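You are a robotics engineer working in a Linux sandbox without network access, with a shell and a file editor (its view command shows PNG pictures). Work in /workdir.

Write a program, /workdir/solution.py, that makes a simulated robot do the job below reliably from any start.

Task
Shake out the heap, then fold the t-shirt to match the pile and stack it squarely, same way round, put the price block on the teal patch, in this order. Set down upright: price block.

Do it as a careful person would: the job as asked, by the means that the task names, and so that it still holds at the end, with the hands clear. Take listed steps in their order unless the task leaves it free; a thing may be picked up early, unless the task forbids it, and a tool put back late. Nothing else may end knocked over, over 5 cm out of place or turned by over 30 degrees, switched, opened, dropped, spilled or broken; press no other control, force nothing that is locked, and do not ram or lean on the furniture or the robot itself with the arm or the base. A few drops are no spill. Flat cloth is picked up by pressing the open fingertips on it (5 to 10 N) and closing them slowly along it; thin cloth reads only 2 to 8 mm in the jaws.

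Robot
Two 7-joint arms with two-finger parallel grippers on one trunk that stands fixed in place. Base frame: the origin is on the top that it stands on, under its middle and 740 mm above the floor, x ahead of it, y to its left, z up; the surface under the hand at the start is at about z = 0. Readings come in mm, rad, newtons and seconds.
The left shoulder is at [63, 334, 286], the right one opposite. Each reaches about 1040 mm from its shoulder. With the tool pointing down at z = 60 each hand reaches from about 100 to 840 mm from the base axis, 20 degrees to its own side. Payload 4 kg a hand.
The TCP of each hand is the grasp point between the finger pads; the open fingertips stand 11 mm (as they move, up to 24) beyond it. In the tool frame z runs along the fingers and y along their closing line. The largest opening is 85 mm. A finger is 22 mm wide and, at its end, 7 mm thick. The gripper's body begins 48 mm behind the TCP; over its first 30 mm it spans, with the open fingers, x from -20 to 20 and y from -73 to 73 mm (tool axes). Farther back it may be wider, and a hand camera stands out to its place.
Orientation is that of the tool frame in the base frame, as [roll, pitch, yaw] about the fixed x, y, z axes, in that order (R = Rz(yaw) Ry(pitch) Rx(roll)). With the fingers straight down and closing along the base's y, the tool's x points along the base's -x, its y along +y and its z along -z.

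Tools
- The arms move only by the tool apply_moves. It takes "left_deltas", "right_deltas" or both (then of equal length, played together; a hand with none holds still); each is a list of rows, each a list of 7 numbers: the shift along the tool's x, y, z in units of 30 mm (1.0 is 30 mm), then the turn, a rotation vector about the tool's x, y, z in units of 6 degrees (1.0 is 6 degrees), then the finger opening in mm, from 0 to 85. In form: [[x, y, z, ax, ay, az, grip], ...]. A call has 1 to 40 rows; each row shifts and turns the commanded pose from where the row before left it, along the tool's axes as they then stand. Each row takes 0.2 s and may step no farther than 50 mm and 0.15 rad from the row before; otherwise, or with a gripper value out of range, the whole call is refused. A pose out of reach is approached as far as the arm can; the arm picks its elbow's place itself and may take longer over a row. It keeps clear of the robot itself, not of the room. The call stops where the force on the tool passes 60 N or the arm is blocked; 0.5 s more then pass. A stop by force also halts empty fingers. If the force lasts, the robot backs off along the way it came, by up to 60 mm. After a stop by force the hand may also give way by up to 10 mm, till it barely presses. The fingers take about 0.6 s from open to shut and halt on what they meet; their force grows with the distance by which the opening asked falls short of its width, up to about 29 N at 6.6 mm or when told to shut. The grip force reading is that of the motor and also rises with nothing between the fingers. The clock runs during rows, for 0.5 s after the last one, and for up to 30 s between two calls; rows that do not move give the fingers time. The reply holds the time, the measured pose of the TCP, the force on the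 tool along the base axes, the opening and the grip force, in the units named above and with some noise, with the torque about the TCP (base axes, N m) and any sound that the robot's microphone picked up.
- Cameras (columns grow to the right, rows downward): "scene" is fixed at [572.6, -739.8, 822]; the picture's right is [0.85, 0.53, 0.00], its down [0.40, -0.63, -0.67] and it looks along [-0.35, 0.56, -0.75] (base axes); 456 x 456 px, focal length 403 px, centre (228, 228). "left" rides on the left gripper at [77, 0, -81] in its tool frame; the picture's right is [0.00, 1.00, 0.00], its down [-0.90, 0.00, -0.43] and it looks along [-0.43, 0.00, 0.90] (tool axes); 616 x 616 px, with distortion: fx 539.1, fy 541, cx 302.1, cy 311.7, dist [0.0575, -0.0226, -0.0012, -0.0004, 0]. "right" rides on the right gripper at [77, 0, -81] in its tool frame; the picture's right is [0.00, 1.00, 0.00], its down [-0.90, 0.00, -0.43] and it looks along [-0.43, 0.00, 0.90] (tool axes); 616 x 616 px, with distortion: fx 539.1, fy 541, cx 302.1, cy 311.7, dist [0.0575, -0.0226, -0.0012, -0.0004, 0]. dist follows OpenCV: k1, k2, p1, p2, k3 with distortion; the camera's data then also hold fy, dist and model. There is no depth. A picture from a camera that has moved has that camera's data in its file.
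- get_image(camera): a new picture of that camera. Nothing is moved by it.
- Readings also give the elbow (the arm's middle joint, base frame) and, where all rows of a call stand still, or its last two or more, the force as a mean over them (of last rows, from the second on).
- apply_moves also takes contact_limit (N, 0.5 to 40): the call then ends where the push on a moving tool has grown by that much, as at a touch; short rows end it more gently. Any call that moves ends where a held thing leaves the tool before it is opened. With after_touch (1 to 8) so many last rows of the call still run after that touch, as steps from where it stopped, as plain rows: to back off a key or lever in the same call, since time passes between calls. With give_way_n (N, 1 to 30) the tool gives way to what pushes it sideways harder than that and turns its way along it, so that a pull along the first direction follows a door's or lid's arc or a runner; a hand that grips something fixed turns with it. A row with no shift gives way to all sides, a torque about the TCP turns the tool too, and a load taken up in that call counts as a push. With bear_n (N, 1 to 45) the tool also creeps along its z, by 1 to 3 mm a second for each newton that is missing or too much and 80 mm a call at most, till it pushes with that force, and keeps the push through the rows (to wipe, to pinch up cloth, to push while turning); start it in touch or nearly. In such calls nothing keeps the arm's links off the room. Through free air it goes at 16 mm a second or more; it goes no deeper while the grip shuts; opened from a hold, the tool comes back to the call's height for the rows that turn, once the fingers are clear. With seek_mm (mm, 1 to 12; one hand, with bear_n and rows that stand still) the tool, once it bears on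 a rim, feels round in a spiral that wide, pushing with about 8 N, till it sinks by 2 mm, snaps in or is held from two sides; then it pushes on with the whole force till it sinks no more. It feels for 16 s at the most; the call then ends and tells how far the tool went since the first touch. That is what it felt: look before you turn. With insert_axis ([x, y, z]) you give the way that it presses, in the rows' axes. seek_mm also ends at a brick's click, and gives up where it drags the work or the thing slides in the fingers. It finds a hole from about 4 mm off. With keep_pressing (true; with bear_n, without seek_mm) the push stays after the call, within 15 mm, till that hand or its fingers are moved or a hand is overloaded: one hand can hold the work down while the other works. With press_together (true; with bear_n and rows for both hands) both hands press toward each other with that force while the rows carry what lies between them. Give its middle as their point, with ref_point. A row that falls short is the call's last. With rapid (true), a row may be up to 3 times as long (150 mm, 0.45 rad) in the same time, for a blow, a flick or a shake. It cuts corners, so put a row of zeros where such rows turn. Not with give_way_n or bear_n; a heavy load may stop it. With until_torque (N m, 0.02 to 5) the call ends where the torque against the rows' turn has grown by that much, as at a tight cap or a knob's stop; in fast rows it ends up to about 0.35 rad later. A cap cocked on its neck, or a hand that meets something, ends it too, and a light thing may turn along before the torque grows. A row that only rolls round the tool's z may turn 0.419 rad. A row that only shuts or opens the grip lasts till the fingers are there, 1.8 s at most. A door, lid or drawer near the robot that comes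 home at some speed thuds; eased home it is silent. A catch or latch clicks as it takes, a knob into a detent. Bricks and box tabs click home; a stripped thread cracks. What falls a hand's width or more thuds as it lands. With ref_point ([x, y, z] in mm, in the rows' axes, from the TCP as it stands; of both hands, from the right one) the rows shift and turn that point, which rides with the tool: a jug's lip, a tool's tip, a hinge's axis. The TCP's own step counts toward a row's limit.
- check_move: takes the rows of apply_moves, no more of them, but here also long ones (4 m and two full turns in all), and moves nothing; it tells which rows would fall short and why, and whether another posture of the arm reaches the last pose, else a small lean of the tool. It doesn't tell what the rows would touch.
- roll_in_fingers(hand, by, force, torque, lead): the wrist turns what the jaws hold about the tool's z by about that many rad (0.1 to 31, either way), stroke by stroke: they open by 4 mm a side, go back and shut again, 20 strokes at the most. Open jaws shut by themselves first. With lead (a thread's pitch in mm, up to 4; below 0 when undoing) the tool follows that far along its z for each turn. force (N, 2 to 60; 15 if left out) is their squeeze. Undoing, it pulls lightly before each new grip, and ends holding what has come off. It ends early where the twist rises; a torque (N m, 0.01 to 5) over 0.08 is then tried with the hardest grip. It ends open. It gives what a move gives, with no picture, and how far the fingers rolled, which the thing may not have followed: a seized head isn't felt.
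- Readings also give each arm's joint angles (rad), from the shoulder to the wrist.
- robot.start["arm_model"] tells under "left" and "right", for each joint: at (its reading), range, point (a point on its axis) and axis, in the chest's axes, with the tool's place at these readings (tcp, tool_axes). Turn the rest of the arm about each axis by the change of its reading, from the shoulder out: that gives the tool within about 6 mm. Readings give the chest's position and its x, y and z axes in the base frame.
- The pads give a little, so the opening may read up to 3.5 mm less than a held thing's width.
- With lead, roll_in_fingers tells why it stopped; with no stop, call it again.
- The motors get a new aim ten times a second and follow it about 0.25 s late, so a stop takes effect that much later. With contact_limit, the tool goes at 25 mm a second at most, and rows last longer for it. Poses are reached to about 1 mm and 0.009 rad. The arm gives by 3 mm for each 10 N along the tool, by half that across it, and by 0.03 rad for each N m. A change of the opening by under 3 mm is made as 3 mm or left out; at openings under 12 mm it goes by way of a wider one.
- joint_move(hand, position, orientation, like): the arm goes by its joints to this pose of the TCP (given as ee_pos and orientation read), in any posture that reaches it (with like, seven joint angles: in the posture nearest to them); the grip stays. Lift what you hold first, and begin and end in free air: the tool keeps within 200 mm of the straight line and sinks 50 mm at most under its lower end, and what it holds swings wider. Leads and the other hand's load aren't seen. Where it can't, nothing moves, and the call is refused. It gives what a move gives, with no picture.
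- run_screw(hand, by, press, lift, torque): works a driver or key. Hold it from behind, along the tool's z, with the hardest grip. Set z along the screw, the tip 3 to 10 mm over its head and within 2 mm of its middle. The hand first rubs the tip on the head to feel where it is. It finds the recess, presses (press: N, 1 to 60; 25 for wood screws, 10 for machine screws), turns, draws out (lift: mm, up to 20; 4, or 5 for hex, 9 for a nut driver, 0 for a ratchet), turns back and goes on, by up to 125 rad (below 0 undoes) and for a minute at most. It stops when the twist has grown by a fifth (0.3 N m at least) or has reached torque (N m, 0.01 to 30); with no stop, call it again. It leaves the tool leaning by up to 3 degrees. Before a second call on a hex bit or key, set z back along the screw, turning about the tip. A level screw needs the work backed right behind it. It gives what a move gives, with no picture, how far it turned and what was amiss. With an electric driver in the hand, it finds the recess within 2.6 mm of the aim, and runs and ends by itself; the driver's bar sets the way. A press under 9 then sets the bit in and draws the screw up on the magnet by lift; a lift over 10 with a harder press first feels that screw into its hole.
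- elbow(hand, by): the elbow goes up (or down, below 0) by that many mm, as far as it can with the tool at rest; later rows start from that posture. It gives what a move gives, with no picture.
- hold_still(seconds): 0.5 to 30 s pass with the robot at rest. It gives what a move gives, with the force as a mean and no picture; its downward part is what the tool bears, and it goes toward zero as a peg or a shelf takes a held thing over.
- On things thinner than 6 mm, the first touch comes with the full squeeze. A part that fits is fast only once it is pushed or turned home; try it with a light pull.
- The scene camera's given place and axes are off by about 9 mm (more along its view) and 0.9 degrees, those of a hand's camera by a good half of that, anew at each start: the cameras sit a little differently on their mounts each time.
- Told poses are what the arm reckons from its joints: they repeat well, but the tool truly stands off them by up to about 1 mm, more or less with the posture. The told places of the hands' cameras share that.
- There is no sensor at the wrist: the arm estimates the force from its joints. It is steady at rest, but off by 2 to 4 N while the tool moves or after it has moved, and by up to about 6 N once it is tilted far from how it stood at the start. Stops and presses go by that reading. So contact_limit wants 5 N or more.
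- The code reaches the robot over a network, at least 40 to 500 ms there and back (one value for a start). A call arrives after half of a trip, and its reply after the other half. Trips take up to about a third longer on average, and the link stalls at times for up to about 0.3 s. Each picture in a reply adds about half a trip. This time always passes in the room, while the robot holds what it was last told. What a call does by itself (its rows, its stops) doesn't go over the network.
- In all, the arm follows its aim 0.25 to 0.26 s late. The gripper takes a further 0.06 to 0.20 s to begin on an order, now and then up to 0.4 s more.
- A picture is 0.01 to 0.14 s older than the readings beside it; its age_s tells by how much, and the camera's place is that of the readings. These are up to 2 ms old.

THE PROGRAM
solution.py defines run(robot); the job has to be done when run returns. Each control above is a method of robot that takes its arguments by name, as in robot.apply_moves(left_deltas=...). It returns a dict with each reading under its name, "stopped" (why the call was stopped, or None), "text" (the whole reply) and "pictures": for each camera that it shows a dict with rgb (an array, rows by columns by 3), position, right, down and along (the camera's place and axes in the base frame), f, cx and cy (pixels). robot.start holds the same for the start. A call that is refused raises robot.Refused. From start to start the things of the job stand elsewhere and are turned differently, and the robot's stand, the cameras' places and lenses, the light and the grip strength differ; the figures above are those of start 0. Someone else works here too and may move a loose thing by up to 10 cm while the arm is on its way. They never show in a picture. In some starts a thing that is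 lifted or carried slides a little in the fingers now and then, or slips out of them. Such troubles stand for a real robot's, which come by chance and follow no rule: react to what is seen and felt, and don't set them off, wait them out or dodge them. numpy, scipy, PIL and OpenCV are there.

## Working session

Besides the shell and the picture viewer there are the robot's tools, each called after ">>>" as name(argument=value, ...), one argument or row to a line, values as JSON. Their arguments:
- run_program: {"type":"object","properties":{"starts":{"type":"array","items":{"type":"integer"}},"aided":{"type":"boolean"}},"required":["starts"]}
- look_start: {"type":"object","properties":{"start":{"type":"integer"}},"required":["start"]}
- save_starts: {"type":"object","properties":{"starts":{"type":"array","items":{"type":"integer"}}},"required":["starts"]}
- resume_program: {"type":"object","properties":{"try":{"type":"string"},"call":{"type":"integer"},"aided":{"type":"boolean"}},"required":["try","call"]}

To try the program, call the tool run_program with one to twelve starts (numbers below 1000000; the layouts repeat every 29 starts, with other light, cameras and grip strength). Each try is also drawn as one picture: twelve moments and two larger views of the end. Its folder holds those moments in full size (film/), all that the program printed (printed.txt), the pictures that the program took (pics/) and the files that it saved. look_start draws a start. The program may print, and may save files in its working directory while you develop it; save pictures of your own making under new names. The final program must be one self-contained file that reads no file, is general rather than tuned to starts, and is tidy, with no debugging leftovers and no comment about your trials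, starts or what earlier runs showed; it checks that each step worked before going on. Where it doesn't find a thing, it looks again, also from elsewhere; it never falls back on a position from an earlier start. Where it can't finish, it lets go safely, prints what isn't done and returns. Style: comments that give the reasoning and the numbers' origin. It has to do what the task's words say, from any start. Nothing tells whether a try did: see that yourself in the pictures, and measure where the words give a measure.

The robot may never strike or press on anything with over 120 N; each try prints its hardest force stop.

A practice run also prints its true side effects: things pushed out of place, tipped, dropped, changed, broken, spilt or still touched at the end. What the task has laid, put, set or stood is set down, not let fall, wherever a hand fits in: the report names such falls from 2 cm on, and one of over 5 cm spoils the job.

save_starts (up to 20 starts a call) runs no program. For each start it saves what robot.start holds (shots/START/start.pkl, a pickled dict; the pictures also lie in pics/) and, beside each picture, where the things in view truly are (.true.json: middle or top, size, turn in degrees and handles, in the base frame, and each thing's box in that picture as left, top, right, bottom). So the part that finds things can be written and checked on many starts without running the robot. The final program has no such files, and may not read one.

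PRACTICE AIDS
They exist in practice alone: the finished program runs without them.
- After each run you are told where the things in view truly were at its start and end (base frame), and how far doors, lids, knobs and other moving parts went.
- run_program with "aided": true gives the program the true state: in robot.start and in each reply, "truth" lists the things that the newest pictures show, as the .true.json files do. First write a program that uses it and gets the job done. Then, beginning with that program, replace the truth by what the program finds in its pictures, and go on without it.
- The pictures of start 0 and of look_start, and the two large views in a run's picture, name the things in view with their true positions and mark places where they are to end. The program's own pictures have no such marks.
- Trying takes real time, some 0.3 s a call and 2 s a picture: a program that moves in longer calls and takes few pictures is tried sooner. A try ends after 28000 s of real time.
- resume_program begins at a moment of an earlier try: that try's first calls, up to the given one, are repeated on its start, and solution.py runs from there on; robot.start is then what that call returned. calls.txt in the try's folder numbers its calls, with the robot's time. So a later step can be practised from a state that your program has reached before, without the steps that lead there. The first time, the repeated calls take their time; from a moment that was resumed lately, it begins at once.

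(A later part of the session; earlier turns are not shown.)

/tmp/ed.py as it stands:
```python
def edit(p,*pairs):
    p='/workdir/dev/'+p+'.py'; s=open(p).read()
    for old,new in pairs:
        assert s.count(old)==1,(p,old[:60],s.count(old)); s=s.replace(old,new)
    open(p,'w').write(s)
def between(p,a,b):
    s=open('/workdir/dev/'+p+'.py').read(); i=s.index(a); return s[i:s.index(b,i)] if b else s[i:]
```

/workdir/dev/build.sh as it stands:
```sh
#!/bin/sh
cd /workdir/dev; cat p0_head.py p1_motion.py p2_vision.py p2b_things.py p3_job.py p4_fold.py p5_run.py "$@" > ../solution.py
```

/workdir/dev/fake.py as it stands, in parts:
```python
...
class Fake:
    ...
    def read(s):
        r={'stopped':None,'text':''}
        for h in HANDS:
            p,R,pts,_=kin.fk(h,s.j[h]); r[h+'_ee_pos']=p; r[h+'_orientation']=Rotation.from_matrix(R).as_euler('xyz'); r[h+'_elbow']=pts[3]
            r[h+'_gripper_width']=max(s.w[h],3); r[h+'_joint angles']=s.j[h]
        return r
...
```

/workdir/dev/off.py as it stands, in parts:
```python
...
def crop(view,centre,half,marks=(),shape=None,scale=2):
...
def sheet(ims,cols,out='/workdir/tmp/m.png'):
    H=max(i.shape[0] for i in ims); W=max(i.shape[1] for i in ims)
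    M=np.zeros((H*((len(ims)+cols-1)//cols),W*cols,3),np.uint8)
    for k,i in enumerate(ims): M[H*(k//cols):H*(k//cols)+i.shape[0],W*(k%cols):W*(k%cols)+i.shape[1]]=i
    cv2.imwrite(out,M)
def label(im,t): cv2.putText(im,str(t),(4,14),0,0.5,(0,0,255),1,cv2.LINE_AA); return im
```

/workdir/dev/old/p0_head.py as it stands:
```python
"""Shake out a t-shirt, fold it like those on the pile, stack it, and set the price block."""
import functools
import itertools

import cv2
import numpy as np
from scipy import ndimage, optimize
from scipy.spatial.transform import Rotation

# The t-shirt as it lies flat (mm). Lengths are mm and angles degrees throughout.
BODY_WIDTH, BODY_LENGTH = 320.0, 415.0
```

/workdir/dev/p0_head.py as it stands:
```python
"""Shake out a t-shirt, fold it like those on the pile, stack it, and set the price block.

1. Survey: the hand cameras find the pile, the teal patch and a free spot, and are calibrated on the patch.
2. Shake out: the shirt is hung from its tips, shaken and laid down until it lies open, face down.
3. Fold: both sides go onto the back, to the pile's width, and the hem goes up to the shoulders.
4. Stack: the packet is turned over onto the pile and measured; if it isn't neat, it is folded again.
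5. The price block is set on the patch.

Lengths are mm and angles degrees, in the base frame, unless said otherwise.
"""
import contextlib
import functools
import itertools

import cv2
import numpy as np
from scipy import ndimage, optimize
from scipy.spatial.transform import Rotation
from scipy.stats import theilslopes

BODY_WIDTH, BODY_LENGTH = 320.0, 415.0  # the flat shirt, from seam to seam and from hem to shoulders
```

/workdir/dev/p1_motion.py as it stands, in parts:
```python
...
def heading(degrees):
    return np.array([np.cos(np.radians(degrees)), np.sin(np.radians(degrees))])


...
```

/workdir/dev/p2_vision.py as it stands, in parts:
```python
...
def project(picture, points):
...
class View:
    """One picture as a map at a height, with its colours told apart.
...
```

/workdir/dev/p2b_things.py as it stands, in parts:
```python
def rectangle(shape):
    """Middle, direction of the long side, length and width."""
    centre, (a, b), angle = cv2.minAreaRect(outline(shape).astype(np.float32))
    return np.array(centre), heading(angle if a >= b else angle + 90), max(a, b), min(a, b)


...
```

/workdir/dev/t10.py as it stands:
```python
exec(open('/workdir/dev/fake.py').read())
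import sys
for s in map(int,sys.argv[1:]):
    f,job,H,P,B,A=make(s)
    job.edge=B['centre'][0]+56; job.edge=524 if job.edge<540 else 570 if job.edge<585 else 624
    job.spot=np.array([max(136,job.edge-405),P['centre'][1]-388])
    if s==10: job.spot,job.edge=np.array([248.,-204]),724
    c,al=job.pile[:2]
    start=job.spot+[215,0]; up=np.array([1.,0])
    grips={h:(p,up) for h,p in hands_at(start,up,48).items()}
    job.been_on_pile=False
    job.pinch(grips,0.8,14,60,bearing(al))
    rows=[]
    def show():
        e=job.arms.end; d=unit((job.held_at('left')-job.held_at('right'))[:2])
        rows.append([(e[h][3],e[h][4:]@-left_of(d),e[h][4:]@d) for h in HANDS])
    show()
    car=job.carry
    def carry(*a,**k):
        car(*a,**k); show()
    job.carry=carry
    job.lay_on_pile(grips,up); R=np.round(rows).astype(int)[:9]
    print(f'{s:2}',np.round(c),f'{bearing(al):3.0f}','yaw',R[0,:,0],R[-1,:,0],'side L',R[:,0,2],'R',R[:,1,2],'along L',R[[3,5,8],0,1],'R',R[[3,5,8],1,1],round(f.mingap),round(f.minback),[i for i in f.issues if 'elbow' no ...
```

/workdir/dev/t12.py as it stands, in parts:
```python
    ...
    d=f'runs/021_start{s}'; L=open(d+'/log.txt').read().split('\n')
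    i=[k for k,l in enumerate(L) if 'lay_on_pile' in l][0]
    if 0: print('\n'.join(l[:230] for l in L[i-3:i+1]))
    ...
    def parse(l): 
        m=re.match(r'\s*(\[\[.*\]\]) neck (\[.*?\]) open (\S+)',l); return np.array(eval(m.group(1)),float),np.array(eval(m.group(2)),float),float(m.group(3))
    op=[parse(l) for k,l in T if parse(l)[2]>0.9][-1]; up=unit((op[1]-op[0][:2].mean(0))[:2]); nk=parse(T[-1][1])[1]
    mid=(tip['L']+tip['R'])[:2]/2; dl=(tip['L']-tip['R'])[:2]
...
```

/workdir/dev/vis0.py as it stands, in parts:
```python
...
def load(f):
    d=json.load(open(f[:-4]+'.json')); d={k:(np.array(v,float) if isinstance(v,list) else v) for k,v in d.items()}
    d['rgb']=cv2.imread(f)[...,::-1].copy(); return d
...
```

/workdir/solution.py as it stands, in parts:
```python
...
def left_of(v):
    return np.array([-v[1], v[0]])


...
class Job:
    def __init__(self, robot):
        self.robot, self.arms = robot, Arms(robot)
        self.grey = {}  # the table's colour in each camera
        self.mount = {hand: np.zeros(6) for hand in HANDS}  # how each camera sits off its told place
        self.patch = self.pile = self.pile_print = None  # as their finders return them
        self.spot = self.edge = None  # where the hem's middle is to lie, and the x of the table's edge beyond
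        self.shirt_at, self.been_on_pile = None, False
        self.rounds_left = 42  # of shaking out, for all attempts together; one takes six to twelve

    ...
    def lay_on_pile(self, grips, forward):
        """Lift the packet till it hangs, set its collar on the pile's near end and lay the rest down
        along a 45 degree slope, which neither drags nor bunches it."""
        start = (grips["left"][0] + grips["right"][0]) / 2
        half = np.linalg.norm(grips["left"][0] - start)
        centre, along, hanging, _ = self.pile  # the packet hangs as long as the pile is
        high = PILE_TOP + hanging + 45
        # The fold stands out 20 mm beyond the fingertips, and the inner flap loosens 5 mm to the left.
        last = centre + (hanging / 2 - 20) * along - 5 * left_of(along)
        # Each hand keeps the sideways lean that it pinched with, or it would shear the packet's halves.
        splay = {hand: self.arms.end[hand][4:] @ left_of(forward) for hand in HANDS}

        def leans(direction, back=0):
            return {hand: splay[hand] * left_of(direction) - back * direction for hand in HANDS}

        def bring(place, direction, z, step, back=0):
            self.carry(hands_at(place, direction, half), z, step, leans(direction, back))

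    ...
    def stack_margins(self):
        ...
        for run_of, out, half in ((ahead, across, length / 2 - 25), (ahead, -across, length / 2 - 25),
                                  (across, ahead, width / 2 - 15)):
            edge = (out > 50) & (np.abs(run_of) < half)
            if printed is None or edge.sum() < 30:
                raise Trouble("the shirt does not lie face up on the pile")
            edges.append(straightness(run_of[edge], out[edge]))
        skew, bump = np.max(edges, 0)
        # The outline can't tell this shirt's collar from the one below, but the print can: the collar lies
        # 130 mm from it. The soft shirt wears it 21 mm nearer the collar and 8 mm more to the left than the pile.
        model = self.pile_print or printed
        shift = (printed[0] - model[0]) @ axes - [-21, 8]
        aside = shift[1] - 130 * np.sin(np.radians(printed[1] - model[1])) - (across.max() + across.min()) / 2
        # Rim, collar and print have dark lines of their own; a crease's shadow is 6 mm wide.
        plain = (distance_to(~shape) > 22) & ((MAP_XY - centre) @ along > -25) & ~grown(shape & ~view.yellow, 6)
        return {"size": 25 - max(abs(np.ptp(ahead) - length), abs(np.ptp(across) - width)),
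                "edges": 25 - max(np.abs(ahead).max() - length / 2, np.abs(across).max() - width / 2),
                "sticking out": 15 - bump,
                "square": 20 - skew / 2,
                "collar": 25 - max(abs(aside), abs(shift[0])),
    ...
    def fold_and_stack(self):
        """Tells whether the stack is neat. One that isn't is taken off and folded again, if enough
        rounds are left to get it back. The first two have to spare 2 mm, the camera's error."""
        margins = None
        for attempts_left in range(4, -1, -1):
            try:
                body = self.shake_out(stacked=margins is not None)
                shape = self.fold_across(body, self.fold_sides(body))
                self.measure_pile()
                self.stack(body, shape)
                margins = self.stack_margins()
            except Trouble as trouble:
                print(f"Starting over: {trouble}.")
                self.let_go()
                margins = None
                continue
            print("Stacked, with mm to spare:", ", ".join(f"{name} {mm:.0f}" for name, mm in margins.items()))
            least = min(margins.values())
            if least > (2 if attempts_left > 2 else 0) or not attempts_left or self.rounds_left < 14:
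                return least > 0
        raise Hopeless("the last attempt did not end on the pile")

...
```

View /workdir/tmp/m.png

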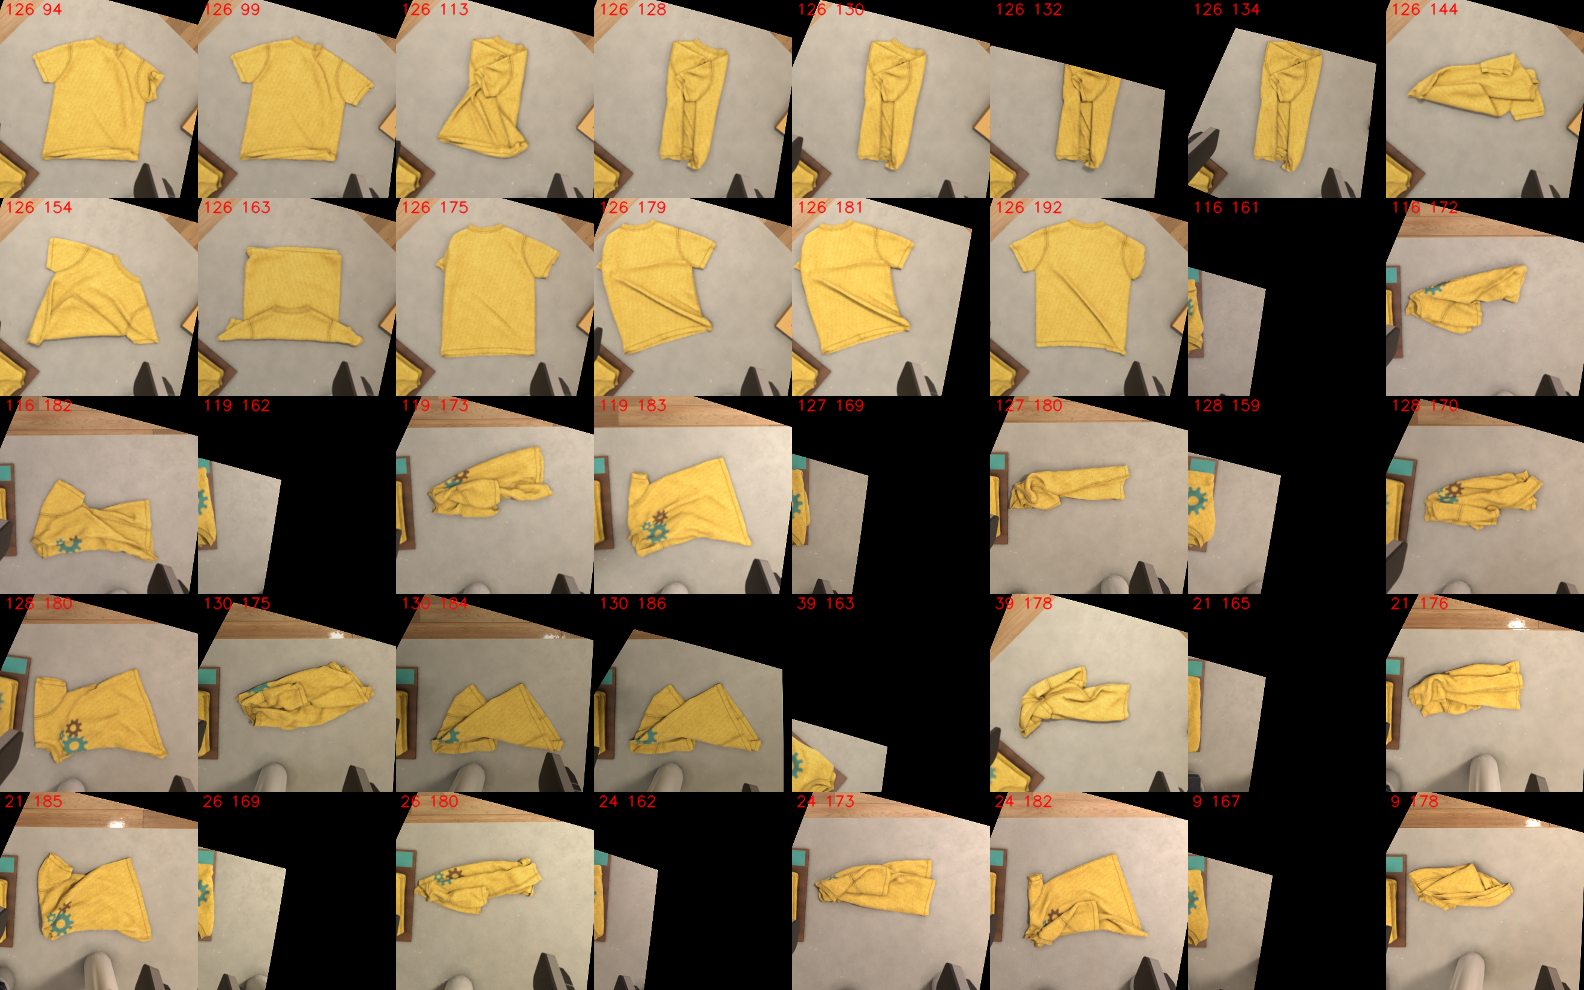

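```bash
cd /workdir; python3 - <<'EOF'
s=open('dev/t12.py').read()
s=s.replace("i=[k for k,l in enumerate(L) if 'lay_on_pile' in l][0]","i=[k for k,l in enumerate(L) if 'bear_n' in l]; j=[k for k,l in enumerate(L) if 'bear_n' in l and ' L[' in l and ' R[' in l and min(map(float,re.findall(r'w=([\\d.]+)',l)))>5.8]; i=j[0]+1 if s!=0 else 0; i=[k for k in j if any('open 0.2' in x or 'open 0.3' in x for x in L[k-14:k] if 'neck' in x)][-1]+1")
s=s.replace("op=[parse(l) for k,l in T if parse(l)[2]>0.9][-1]","op=[parse(l) for k,l in T if parse(l)[2]>0.85][-1]")
open('dev/t12.py','w').write(s)
EOF
python3 dev/t12.py || (grep -n "bear_n\|neck" runs/021_start116/log.txt | cut -c1-220 | tail -30)
```

```text
116 up -1.9 skew 3.6 neck side by body -17 by grips -10 len 177 w ['7.2', '9.6'] -> neck [-100.  -36.]
118 up 2.3 skew -3.9 neck side by body -2 by grips -11 len 175 w ['8.0', '6.8'] -> neck [-112.   20.]
119 up 0.7 skew 18.5 neck side by body -38 by grips -6 len 148 w ['7.2', '8.4'] -> neck [-101.  -26.]
127 up 4.3 skew 1.9 neck side by body -14 by grips -10 len 182 w ['8.5', '6.7'] -> neck [-120.  -22.]
128 up 0.9 skew 11.8 neck side by body -14 by grips 11 len 173 w ['7.9', '7.7'] -> neck [-99. -22.]
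130 up 2.2 skew 26.2 neck side by body -34 by grips -4 len 99 w ['6.7', '7.7'] -> neck [-92. -19.]
39 up 0.1 skew -6.5 neck side by body -1 by grips -15 len 175 w ['8.2', '7.1'] -> neck [-86.   4.]
21 up 1.6 skew 1.6 neck side by body 2 by grips 5 len 159 w ['8.5', '6.1'] -> neck [-119.   23.]
26 up 2.9 skew 4.6 neck side by body -20 by grips -10 len 179 w ['8.9', '8.4'] -> neck [-93. -13.]
24 up 1.0 skew 3.0 neck side by body -16 by grips -10 len 177 w ['7.2', '7.2'] -> neck [-114.  -24.]
9 up 1.6 skew 28.7 neck side by body -38 by grips -3 len 108 w ['6.5', '8.2'] -> neck [-105.  -12.]
```

```bash
cd /workdir; python3 - <<'EOF'
exec(open('/tmp/ed.py').read())
edit('p4_fold',
 ("""        # The fold stands out 20 mm beyond the fingertips, and the inner flap loosens 5 mm to the left.
        last = centre + (hanging / 2 - 20) * along - 5 * left_of(along)
""","""        last = centre + (hanging / 2 - 20) * along  # the fold stands out 20 mm beyond the fingertips
"""),
 ("and 8 mm more to the left","and 4 mm more to the left"),("- [-21, 8]","- [-21, 4]"),
 ("self.rounds_left < 14","self.rounds_left < 13"))
edit('p3_job',("self.rounds_left = 42","self.rounds_left = 36"))
EOF
sh dev/build.sh; awk 'length>120{print FILENAME": "FNR}' solution.py; python3 -m pyflakes solution.py 2>&1 | head; grep -n "def lay_on_pile" -A34 solution.py; python3 dev/t10.py 17 | cut -c1-200; tail -22 solution.py; cp solution.py dev/old/solution_022.py; md5sum solution.py
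```

```text
python3.13: No module named pyflakes
1269:    def lay_on_pile(self, grips, forward):
1270-        """Lift the packet till it hangs, set its collar on the pile's near end and lay the rest down
1271-        along a 45 degree slope, which neither drags nor bunches it."""
1272-        start = (grips["left"][0] + grips["right"][0]) / 2
1273-        half = np.linalg.norm(grips["left"][0] - start)
1274-        centre, along, hanging, _ = self.pile  # the packet hangs as long as the pile is
1275-        high = PILE_TOP + hanging + 45
1276-        last = centre + (hanging / 2 - 20) * along  # the fold stands out 20 mm beyond the fingertips
1277-        # Each hand keeps the sideways lean that it pinched with, or it would shear the packet's halves.
1278-        splay = {hand: self.arms.end[hand][4:] @ left_of(forward) for hand in HANDS}
1279-
1280-        def leans(direction, back=0):
1281-            return {hand: splay[hand] * left_of(direction) - back * direction for hand in HANDS}
1282-
1283-        def bring(place, direction, z, step, back=0):
1284-            self.carry(hands_at(place, direction, half), z, step, leans(direction, back))
1285-
1286-        self.been_on_pile = True
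1287-        bring(start + 0.4 * hanging * forward, forward, self.held_at("left")[2] + 0.65 * hanging, 32)
1288-        clear, above = start + 0.55 * hanging * forward, last - (hanging + 10) * along
1289-        bring(clear, forward, hanging + 25, 32)
1290-        bring(clear + (above - clear) / 3, unit(2 * forward + along), high, 32)  # high up before the pile comes
1291-        bring(above, along, high, 32, 21)
1292-        self.arms.fingers(HANDS, 0, 0, 0, 0, 0).play()  # a second for the swinging to die down
1293-        self.check_hold(HANDS)
1294-        # The fingers come to point back along the cloth, so that they leave the fold flat as they draw off it.
1295-        for short, z, back in ((hanging + 10, hanging + 12, 21), (110, 114, 30), (20, 32, 42), (0, 18, 42)):
1296-            bring(last - short * along, along, PILE_TOP + z, 25, back)
1297-            if short == 110:
1298-                self.arms.play()  # the last bit starts from where the hands truly are
1299-        self.release(HANDS, 35 * along, 24, leans(along, 42))
1300-
1301-    def stack_margins(self):
1302-        """By how many mm the stacked shirt keeps within each limit of a neat fold: 25 mm for its size and
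1303-        edges and 15 mm for what sticks out, as the task has it; 25 mm for the collar and for creases,
17 [341. 142.]   0 yaw [260  92] [260  92] side L [ -8  -6 -12  -6  -6  -6  -6  -6  -6] R [4 6 6 6 6 6 6 6 6] along L [  0 -42 -42] R [  0 -18 -36] 28 12 []
        self.try_to(self.travel, {hand: self.rest(hand) for hand in HANDS})


def run(robot):
    job = Job(robot)
    undone = {"shirt": "the shirt is not folded and stacked", "block": "the price block is not set on the teal patch"}
    try:
        try:
            job.survey()
        except Trouble:  # once more, from the postures that the arms have now
            job.survey()
        if job.fold_and_stack():
            del undone["shirt"]
        else:
            undone["shirt"] = "the shirt lies on the pile, but not neatly"
        job.set_block()
        del undone["block"]
    except (Trouble, Hopeless) as reason:
        print(f"Giving up: {reason}.")
    finally:
        job.withdraw()
    print(f"Not done: {'; '.join(undone.values())}." if undone else "The job is done.")
901badb93664e2c55df345dd8a30a179  solution.py
```

>>> run_program(
  starts=[162,163,164,165,166,167,168,169,170,171,172,173],
)

```text
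start 162: the program ran to its end; ended at 1552 s after 432 calls; force stops 0; side effects: none; picture: runs/022_start162/film.png
truly, at the start (base frame, mm): rumpled yellow t-shirt middle [239.0, -518.0, 28.0], its own corners (two of the hem, then the upper outer ends) [[303.0, -532.0, 2.0], [269.0, -446.0, 2.0], [237.0, -421.0, 1.0], [288.0, -597.0, 1.0]], the middle of its top edge [138.0, -503.0, 2.0], 21% lying open; price block middle [554.0, 200.0, 17.0], turned 89.0 degrees; teal patch top [493.0, 80.0, 6.0], turned 90.0 degrees; folded yellow t-shirt middle [341.0, 142.0, 37.0], turned 90.0 degrees; folded yellow t-shirt middle [334.0, 141.0, 16.0], turned 89.0 degrees; shirt board middle [370.0, 140.0, 3.0], turned 90.0 degrees
truly, at the end (base frame, mm): rumpled yellow t-shirt middle [362.0, 139.0, 64.0], its own corners (two of the hem, then the upper outer ends) [[284.0, 91.0, 55.0], [282.0, 189.0, 57.0], [309.0, 85.0, 74.0], [330.0, 194.0, 60.0]], the middle of its top edge [257.0, 108.0, 49.0], 26% lying open; price block middle [494.0, 79.0, 23.0], turned 90.0 degrees; teal patch top [493.0, 79.0, 6.0], turned 90.0 degrees; folded yellow t-shirt middle [341.0, 141.0, 37.0], turned 90.0 degrees; folded yellow t-shirt middle [334.0, 141.0, 16.0], turned 89.0 degrees; shirt board middle [370.0, 140.0, 3.0], turned 90.0 degrees
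Stacked, with mm to spare: size 6, edges 11, sticking out 3, square 6, collar 21, creases -18
Stacked, with mm to spare: size 16, edges 10, sticking out 10, square 4, collar 19, creases -18
Stacked, with mm to spare: size 14, edges 14, sticking out 9, square 14, collar -3, creases 16
Stacked, with mm to spare: size 16, edges 17, sticking out 3, square 12, collar 3, creases 23
The job is done.

start 163: the program ran to its end; ended at 416 s after 159 calls; force stops 0; side effects: none; picture: runs/022_start163/film.png
truly, at the start (base frame, mm): rumpled yellow t-shirt middle [108.0, -626.0, 28.0], its own corners (two of the hem, then the upper outer ends) [[161.0, -664.0, 2.0], [164.0, -572.0, 2.0], [144.0, -537.0, 1.0], [122.0, -719.0, 1.0]], the middle of its top edge [21.0, -574.0, 2.0], 20% lying open; price block middle [463.0, 141.0, 17.0], turned 121.0 degrees; teal patch top [392.0, -77.0, 6.0], turned 92.0 degrees; folded yellow t-shirt middle [239.0, -21.0, 37.0], turned 92.0 degrees; shirt board middle [267.0, -21.0, 3.0], turned 92.0 degrees; folded yellow t-shirt middle [229.0, -23.0, 16.0], turned 91.0 degrees
truly, at the end (base frame, mm): rumpled yellow t-shirt middle [260.0, -18.0, 61.0], its own corners (two of the hem, then the upper outer ends) [[179.0, -50.0, 54.0], [162.0, 18.0, 54.0], [204.0, 11.0, 65.0], [200.0, -60.0, 61.0]], the middle of its top edge [144.0, -28.0, 49.0], 27% lying open; price block middle [393.0, -78.0, 23.0], turned 90.0 degrees; teal patch top [392.0, -77.0, 6.0], turned 92.0 degrees; napkin middle [151.0, 453.0, 20.0], its own corners [[159.0, 365.0, 1.0], [173.0, 435.0, 6.0], [160.0, 557.0, 1.0], [69.0, 394.0, 1.0]], 24% lying open
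Stacked, with mm to spare: size 21, edges 13, sticking out 12, square 15, collar 7, creases 25
The job is done.

start 164: the program ran to its end; ended at 421 s after 156 calls; force stops 0; side effects: none; picture: runs/022_start164/film.png
truly, at the start (base frame, mm): rumpled yellow t-shirt middle [287.0, -524.0, 28.0], its own corners (two of the hem, then the upper outer ends) [[339.0, -563.0, 2.0], [343.0, -472.0, 2.0], [324.0, -435.0, 1.0], [299.0, -617.0, 1.0]], the middle of its top edge [200.0, -471.0, 2.0], 21% lying open; price block middle [568.0, 210.0, 17.0], turned 90.0 degrees; teal patch top [506.0, 71.0, 6.0], turned 90.0 degrees; folded yellow t-shirt middle [354.0, 132.0, 37.0], turned 91.0 degrees; folded yellow t-shirt middle [347.0, 131.0, 16.0], turned 90.0 degrees; shirt board middle [383.0, 131.0, 3.0], turned 90.0 degrees
truly, at the end (base frame, mm): rumpled yellow t-shirt middle [358.0, 130.0, 62.0], its own corners (two of the hem, then the upper outer ends) [[290.0, 65.0, 50.0], [282.0, 184.0, 59.0], [293.0, 86.0, 63.0], [310.0, 173.0, 62.0]], the middle of its top edge [238.0, 124.0, 48.0], 28% lying open; price block middle [506.0, 70.0, 23.0], turned 90.0 degrees; teal patch top [506.0, 71.0, 6.0], turned 90.0 degrees; folded yellow t-shirt middle [354.0, 132.0, 37.0], turned 91.0 degrees; folded yellow t-shirt middle [347.0, 131.0, 16.0], turned 90.0 degrees; shirt board middle [383.0, 131.0, 3.0], turned 90.0 degrees; napkin middle [251.0, 553.0, 20.0], its own corners [[259.0, 465.0, 1.0], [273.0, 535.0, 6.0], [260.0, 657.0, 1.0], [169.0, 494.0, 1.0]], 24% lying open
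Stacked, with mm to spare: size 14, edges 14, sticking out 10, square 6, collar 19, creases 14
The job is done.

start 165: the program ran to its end; ended at 1065 s after 309 calls; force stops 0; side effects: none; picture: runs/022_start165/film.png
truly, at the start (base frame, mm): rumpled yellow t-shirt middle [197.0, -616.0, 28.0], its own corners (two of the hem, then the upper outer ends) [[252.0, -651.0, 2.0], [250.0, -560.0, 2.0], [229.0, -525.0, 1.0], [215.0, -708.0, 1.0]], the middle of its top edge [108.0, -567.0, 2.0], 20% lying open; price block middle [505.0, 126.0, 17.0], turned 90.0 degrees; teal patch top [440.0, -32.0, 6.0], turned 88.0 degrees; folded yellow t-shirt middle [290.0, 34.0, 37.0], turned 89.0 degrees; shirt board middle [319.0, 31.0, 3.0], turned 88.0 degrees; folded yellow t-shirt middle [283.0, 35.0, 16.0], turned 88.0 degrees
truly, at the end (base frame, mm): rumpled yellow t-shirt middle [315.0, 30.0, 63.0], its own corners (two of the hem, then the upper outer ends) [[226.0, -12.0, 49.0], [268.0, 101.0, 57.0], [250.0, -2.0, 72.0], [277.0, 80.0, 62.0]], the middle of its top edge [187.0, 33.0, 49.0], 30% lying open; price block middle [441.0, -44.0, 23.0], turned 86.0 degrees; teal patch top [442.0, -44.0, 6.0], turned 86.0 degrees; napkin middle [201.0, 453.0, 20.0], its own corners [[209.0, 365.0, 1.0], [223.0, 435.0, 6.0], [210.0, 557.0, 1.0], [119.0, 394.0, 1.0]], 24% lying open; folded yellow t-shirt middle [294.0, 28.0, 37.0], turned 86.0 degrees
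Stacked, with mm to spare: size 8, edges 18, sticking out 8, square 18, collar -0, creases 25
Stacked, with mm to spare: size 4, edges 11, sticking out 4, square 15, collar 15, creases 25
The job is done.

start 166: the program ran to its end; ended at 435 s after 151 calls; force stops 0; side effects: none; picture: runs/022_start166/film.png
truly, at the start (base frame, mm): rumpled yellow t-shirt middle [99.0, -596.0, 28.0], its own corners (two of the hem, then the upper outer ends) [[164.0, -601.0, 2.0], [118.0, -521.0, 2.0], [83.0, -501.0, 1.0], [158.0, -668.0, 1.0]], the middle of its top edge [-3.0, -596.0, 2.0], 21% lying open; price block middle [467.0, 125.0, 17.0], turned 93.0 degrees; teal patch top [396.0, -4.0, 6.0], turned 88.0 degrees; folded yellow t-shirt middle [247.0, 64.0, 37.0], turned 88.0 degrees; shirt board middle [276.0, 61.0, 3.0], turned 88.0 degrees; folded yellow t-shirt middle [241.0, 65.0, 16.0], turned 87.0 degrees
truly, at the end (base frame, mm): rumpled yellow t-shirt middle [252.0, 65.0, 61.0], its own corners (two of the hem, then the upper outer ends) [[181.0, 5.0, 54.0], [164.0, 115.0, 52.0], [196.0, 23.0, 68.0], [196.0, 90.0, 54.0]], the middle of its top edge [131.0, 66.0, 47.0], 30% lying open; price block middle [397.0, -5.0, 23.0], turned 90.0 degrees; teal patch top [396.0, -4.0, 6.0], turned 88.0 degrees; folded yellow t-shirt middle [247.0, 64.0, 37.0], turned 88.0 degrees
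Stacked, with mm to spare: size 10, edges 14, sticking out 11, square 9, collar 15, creases 25
The job is done.

start 167: the program ran to its end; ended at 771 s after 241 calls; force stops 0; side effects: none; picture: runs/022_start167/film.png
truly, at the start (base frame, mm): rumpled yellow t-shirt middle [327.0, -541.0, 28.0], its own corners (two of the hem, then the upper outer ends) [[392.0, -536.0, 2.0], [336.0, -464.0, 2.0], [298.0, -448.0, 1.0], [396.0, -603.0, 1.0]], the middle of its top edge [226.0, -555.0, 2.0], 20% lying open; price block middle [564.0, 239.0, 17.0], turned 95.0 degrees; teal patch top [492.0, 76.0, 6.0], turned 92.0 degrees; folded yellow t-shirt middle [338.0, 132.0, 37.0], turned 93.0 degrees; folded yellow t-shirt middle [329.0, 130.0, 16.0], turned 91.0 degrees; shirt board middle [367.0, 132.0, 3.0], turned 92.0 degrees
truly, at the end (base frame, mm): rumpled yellow t-shirt middle [355.0, 143.0, 63.0], its own corners (two of the hem, then the upper outer ends) [[277.0, 94.0, 53.0], [288.0, 176.0, 62.0], [289.0, 129.0, 56.0], [309.0, 193.0, 67.0]], the middle of its top edge [233.0, 147.0, 49.0], 28% lying open; price block middle [492.0, 77.0, 23.0], turned 90.0 degrees; teal patch top [492.0, 76.0, 6.0], turned 92.0 degrees; folded yellow t-shirt middle [338.0, 132.0, 37.0], turned 93.0 degrees; folded yellow t-shirt middle [329.0, 130.0, 16.0], turned 91.0 degrees; shirt board middle [367.0, 132.0, 3.0], turned 92.0 degrees; napkin middle [251.0, 553.0, 20.0], its own corners [[259.0, 465.0, 1.0], [273.0, 535.0, 6.0], [260.0, 657.0, 1.0], [169.0, 494.0, 1.0]], 24% lying open
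Stacked, with mm to spare: size 18, edges 16, sticking out 2, square 16, collar 17, creases 25
Stacked, with mm to spare: size 12, edges 6, sticking out 8, square 7, collar 8, creases 25
The job is done.

start 168: the program ran to its end; ended at 1528 s after 421 calls; force stops 0; side effects: none; picture: runs/022_start168/film.png
truly, at the start (base frame, mm): rumpled yellow t-shirt middle [298.0, -650.0, 28.0], its own corners (two of the hem, then the upper outer ends) [[351.0, -689.0, 2.0], [354.0, -597.0, 2.0], [335.0, -561.0, 1.0], [311.0, -743.0, 1.0]], the middle of its top edge [211.0, -597.0, 2.0], 21% lying open; price block middle [561.0, 115.0, 17.0], turned 85.0 degrees; teal patch top [494.0, -35.0, 6.0], turned 91.0 degrees; folded yellow t-shirt middle [342.0, 24.0, 37.0], turned 91.0 degrees; folded yellow t-shirt middle [334.0, 23.0, 16.0], turned 90.0 degrees; shirt board middle [371.0, 23.0, 3.0], turned 91.0 degrees
truly, at the end (base frame, mm): rumpled yellow t-shirt middle [347.0, -349.0, 5.0], its own corners (two of the hem, then the upper outer ends) [[564.0, -498.0, 7.0], [535.0, -175.0, 4.0], [245.0, -120.0, 8.0], [259.0, -597.0, 8.0]], the middle of its top edge [343.0, -352.0, 6.0], 74% lying open; price block middle [561.0, 115.0, 17.0], turned 85.0 degrees; teal patch top [494.0, -35.0, 6.0], turned 91.0 degrees; napkin middle [251.0, 453.0, 20.0], its own corners [[259.0, 365.0, 1.0], [273.0, 435.0, 6.0], [260.0, 557.0, 1.0], [169.0, 394.0, 1.0]], 24% lying open; folded yellow t-shirt middle [342.0, 24.0, 37.0], turned 91.0 degrees
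Stacked, with mm to spare: size 20, edges 18, sticking out -4, square 12, collar 7, creases 6
Stacked, with mm to spare: size 22, edges 19, sticking out 1, square 16, collar 13, creases 19
Giving up: the shirt would not lie open.
Not done: the shirt is not folded and stacked; the price block is not set on the teal patch.

start 169: the program ran to its end; ended at 452 s after 151 calls; force stops 0; side effects: none; picture: runs/022_start169/film.png
truly, at the start (base frame, mm): rumpled yellow t-shirt middle [247.0, -422.0, 28.0], its own corners (two of the hem, then the upper outer ends) [[312.0, -432.0, 2.0], [273.0, -349.0, 2.0], [239.0, -326.0, 1.0], [301.0, -498.0, 1.0]], the middle of its top edge [146.0, -414.0, 2.0], 20% lying open; price block middle [562.0, 282.0, 17.0], turned 90.0 degrees; teal patch top [491.0, 175.0, 6.0], turned 86.0 degrees; folded yellow t-shirt middle [344.0, 247.0, 37.0], turned 87.0 degrees; folded yellow t-shirt middle [337.0, 249.0, 16.0], turned 86.0 degrees; shirt board middle [372.0, 243.0, 3.0], turned 86.0 degrees
truly, at the end (base frame, mm): rumpled yellow t-shirt middle [362.0, 251.0, 63.0], its own corners (two of the hem, then the upper outer ends) [[267.0, 170.0, 53.0], [310.0, 329.0, 64.0], [319.0, 219.0, 76.0], [303.0, 282.0, 58.0]], the middle of its top edge [244.0, 273.0, 49.0], 29% lying open; price block middle [491.0, 175.0, 23.0], turned 87.0 degrees; teal patch top [491.0, 175.0, 6.0], turned 86.0 degrees; folded yellow t-shirt middle [344.0, 247.0, 37.0], turned 87.0 degrees; folded yellow t-shirt middle [337.0, 249.0, 16.0], turned 86.0 degrees; shirt board middle [372.0, 243.0, 3.0], turned 86.0 degrees
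Stacked, with mm to spare: size 7, edges 3, sticking out 4, square 9, collar 9, creases 25
The job is done.

start 170: the program ran to its end; ended at 448 s after 160 calls; force stops 0; side effects: none; picture: runs/022_start170/film.png
truly, at the start (base frame, mm): rumpled yellow t-shirt middle [320.0, -564.0, 28.0], its own corners (two of the hem, then the upper outer ends) [[376.0, -598.0, 2.0], [372.0, -506.0, 2.0], [351.0, -472.0, 1.0], [340.0, -655.0, 1.0]], the middle of its top edge [230.0, -517.0, 2.0], 20% lying open; price block middle [565.0, 180.0, 17.0], turned 91.0 degrees; teal patch top [502.0, 57.0, 6.0], turned 93.0 degrees; folded yellow t-shirt middle [347.0, 112.0, 37.0], turned 93.0 degrees; folded yellow t-shirt middle [338.0, 108.0, 16.0], turned 92.0 degrees; shirt board middle [376.0, 111.0, 3.0], turned 93.0 degrees
truly, at the end (base frame, mm): rumpled yellow t-shirt middle [362.0, 115.0, 62.0], its own corners (two of the hem, then the upper outer ends) [[272.0, 56.0, 54.0], [271.0, 154.0, 53.0], [326.0, 79.0, 67.0], [330.0, 171.0, 57.0]], the middle of its top edge [248.0, 106.0, 49.0], 27% lying open; price block middle [502.0, 58.0, 23.0], turned 91.0 degrees; teal patch top [502.0, 57.0, 6.0], turned 93.0 degrees; folded yellow t-shirt middle [347.0, 112.0, 37.0], turned 93.0 degrees; napkin middle [251.0, 553.0, 20.0], its own corners [[259.0, 465.0, 1.0], [273.0, 535.0, 6.0], [260.0, 657.0, 1.0], [169.0, 494.0, 1.0]], 24% lying open; folded yellow t-shirt middle [338.0, 108.0, 16.0], turned 92.0 degrees; shirt board middle [376.0, 111.0, 3.0], turned 93.0 degrees
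Stacked, with mm to spare: size 22, edges 20, sticking out 10, square 11, collar 11, creases 25
The job is done.

start 171: the program ran to its end; ended at 427 s after 152 calls; force stops 0; side effects: none; picture: runs/022_start171/film.png
truly, at the start (base frame, mm): rumpled yellow t-shirt middle [238.0, -748.0, 28.0], its own corners (two of the hem, then the upper outer ends) [[303.0, -742.0, 2.0], [245.0, -671.0, 2.0], [207.0, -657.0, 1.0], [308.0, -809.0, 1.0]], the middle of its top edge [137.0, -765.0, 2.0], 21% lying open; price block middle [568.0, 10.0, 17.0], turned 90.0 degrees; teal patch top [501.0, -129.0, 6.0], turned 88.0 degrees; folded yellow t-shirt middle [351.0, -61.0, 37.0], turned 88.0 degrees; folded yellow t-shirt middle [345.0, -61.0, 16.0], turned 87.0 degrees; shirt board middle [380.0, -64.0, 3.0], turned 88.0 degrees
truly, at the end (base frame, mm): rumpled yellow t-shirt middle [367.0, -52.0, 63.0], its own corners (two of the hem, then the upper outer ends) [[273.0, -113.0, 53.0], [313.0, -24.0, 49.0], [305.0, -82.0, 58.0], [325.0, -1.0, 70.0]], the middle of its top edge [241.0, -38.0, 49.0], 30% lying open; price block middle [501.0, -129.0, 23.0], turned 90.0 degrees; teal patch top [501.0, -129.0, 6.0], turned 88.0 degrees; napkin middle [251.0, 353.0, 20.0], its own corners [[259.0, 265.0, 1.0], [273.0, 335.0, 6.0], [260.0, 457.0, 1.0], [169.0, 294.0, 1.0]], 24% lying open
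Stacked, with mm to spare: size 9, edges 9, sticking out 11, square 11, collar 12, creases 15
The job is done.

start 172: the program ran to its end; ended at 481 s after 170 calls; force stops 0; side effects: none; picture: runs/022_start172/film.png
truly, at the start (base frame, mm): rumpled yellow t-shirt middle [142.0, -599.0, 28.0], its own corners (two of the hem, then the upper outer ends) [[202.0, -626.0, 2.0], [186.0, -535.0, 2.0], [161.0, -504.0, 1.0], [173.0, -687.0, 1.0]], the middle of its top edge [47.0, -564.0, 2.0], 20% lying open; price block middle [518.0, 143.0, 17.0], turned 87.0 degrees; teal patch top [438.0, 24.0, 6.0], turned 86.0 degrees; folded yellow t-shirt middle [291.0, 98.0, 37.0], turned 86.0 degrees; shirt board middle [320.0, 94.0, 3.0], turned 86.0 degrees; folded yellow t-shirt middle [285.0, 100.0, 16.0], turned 85.0 degrees
truly, at the end (base frame, mm): rumpled yellow t-shirt middle [298.0, 104.0, 64.0], its own corners (two of the hem, then the upper outer ends) [[218.0, 61.0, 50.0], [240.0, 164.0, 56.0], [227.0, 76.0, 69.0], [267.0, 158.0, 71.0]], the middle of its top edge [177.0, 101.0, 47.0], 29% lying open; price block middle [439.0, 23.0, 23.0], turned 86.0 degrees; teal patch top [438.0, 24.0, 6.0], turned 86.0 degrees; folded yellow t-shirt middle [291.0, 98.0, 37.0], turned 86.0 degrees; folded yellow t-shirt middle [285.0, 100.0, 16.0], turned 85.0 degrees; shirt board middle [320.0, 94.0, 3.0], turned 86.0 degrees; napkin middle [201.0, 503.0, 20.0], its own corners [[209.0, 415.0, 1.0], [223.0, 485.0, 6.0], [210.0, 607.0, 1.0], [119.0, 444.0, 1.0]], 24% lying open
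Stacked, with mm to spare: size 16, edges 14, sticking out 10, square 12, collar 22, creases 25
The job is done.

start 173: the program ran to its end; ended at 473 s after 158 calls; force stops 0; side effects: none; picture: runs/022_start173/film.png
truly, at the start (base frame, mm): rumpled yellow t-shirt middle [319.0, -538.0, 28.0], its own corners (two of the hem, then the upper outer ends) [[380.0, -563.0, 2.0], [361.0, -473.0, 2.0], [334.0, -443.0, 1.0], [354.0, -625.0, 1.0]], the middle of its top edge [223.0, -507.0, 2.0], 21% lying open; price block middle [568.0, 204.0, 17.0], turned 97.0 degrees; teal patch top [491.0, 43.0, 6.0], turned 86.0 degrees; folded yellow t-shirt middle [344.0, 116.0, 37.0], turned 86.0 degrees; shirt board middle [372.0, 112.0, 3.0], turned 86.0 degrees; folded yellow t-shirt middle [337.0, 118.0, 16.0], turned 85.0 degrees
truly, at the end (base frame, mm): rumpled yellow t-shirt middle [342.0, 109.0, 61.0], its own corners (two of the hem, then the upper outer ends) [[268.0, 57.0, 51.0], [286.0, 172.0, 53.0], [282.0, 79.0, 66.0], [287.0, 166.0, 57.0]], the middle of its top edge [223.0, 110.0, 32.0], 29% lying open; price block middle [491.0, 38.0, 23.0], turned 85.0 degrees; teal patch top [491.0, 38.0, 6.0], turned 85.0 degrees; folded yellow t-shirt middle [346.0, 113.0, 37.0], turned 85.0 degrees; folded yellow t-shirt middle [339.0, 117.0, 16.0], turned 84.0 degrees; shirt board middle [374.0, 109.0, 3.0], turned 85.0 degrees; napkin middle [251.0, 553.0, 20.0], its own corners [[259.0, 465.0, 1.0], [273.0, 535.0, 6.0], [260.0, 657.0, 1.0], [169.0, 494.0, 1.0]], 24% lying open
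Stacked, with mm to spare: size 20, edges 13, sticking out 8, square 11, collar 10, creases 3
The job is done.
```

```bash
cd /workdir; cat > dev/tops22.py <<'EOF'
exec(open('/workdir/dev/off.py').read())
num=lambda f:int(f.split('/')[-1].split('_')[0])
import re
piles={162:(341,141,90),163:(239,-21,92),164:(354,132,91),165:(294,28,86),166:(247,64,88),167:(338,132,93),168:(342,24,91),169:(344,247,87),170:(347,112,93),171:(351,-61,88),172:(291,98,86),173:(346,113,85)}
ims=[];every=[]
for s,(x,y,a) in piles.items():
    d=f'runs/022_start{s}'; rs=sorted(glob.glob(d+'/pics/*_right.png'),key=num); c=np.array([x,y],float); al=heading(a-90)
    top=[]
    for f in rs:
        m=json.load(open(f[:-4]+'.json')); p=np.array(m['position']); lk=np.array(m['along'])
        aim=p[:2]+lk[:2]*(50-p[2])/lk[2]
        if np.linalg.norm(p[:2]-c)<150 and np.linalg.norm(aim-c)<130 and num(f)>60 and p[2]>470: top.append(f)
    print(s,[num(f) for f in top])
    def draw(f):
        pic=load(f); u=np.arange(-150,150,.75); v=np.arange(-140,140,.75)
        P=c-u[:,None,None]*al-v[None,:,None]*left_of(al)
        px=project(pic,np.dstack([P,np.full(P.shape[:2],60.)])).astype(np.float32)
        im=cv2.remap(pic['rgb'][...,::-1].copy(),px[...,0],px[...,1],cv2.INTER_CUBIC)
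        cv2.rectangle(im,(int((140-94.5)/.75),int((150-114.5)/.75)),(int((140+94.5)/.75),int((150+114.5)/.75)),(255,0,0),1)
        return label(im,f'{s} {num(f)}')
    every+=[draw(f) for f in top]
sheet([cv2.resize(i,None,fx=.62,fy=.62,interpolation=cv2.INTER_AREA) for i in every],7)
import os; os.system('cp tmp/m.png tmp/m1.png')
d='runs/022_start168'; rs=sorted(glob.glob(d+'/pics/*_right.png'),key=num); g=View(load(rs[1])).grey
sheet([label(crop(View(load(f),g),np.array([400,-360]),330,scale=0.55),f'{num(f)}') for f in rs if num(f)>48],9)
EOF
python3 dev/tops22.py
```

```text
162 [150, 162, 251, 262, 352, 371, 458, 468]
163 [154, 165]
164 [151, 163]
165 [149, 161, 325, 334]
166 [146, 159]
167 [148, 160, 250, 260]
168 [240, 251, 336, 347]
169 [149, 161]
170 [160, 171]
171 [150, 161]
172 [168, 181]
173 [154, 165]
```

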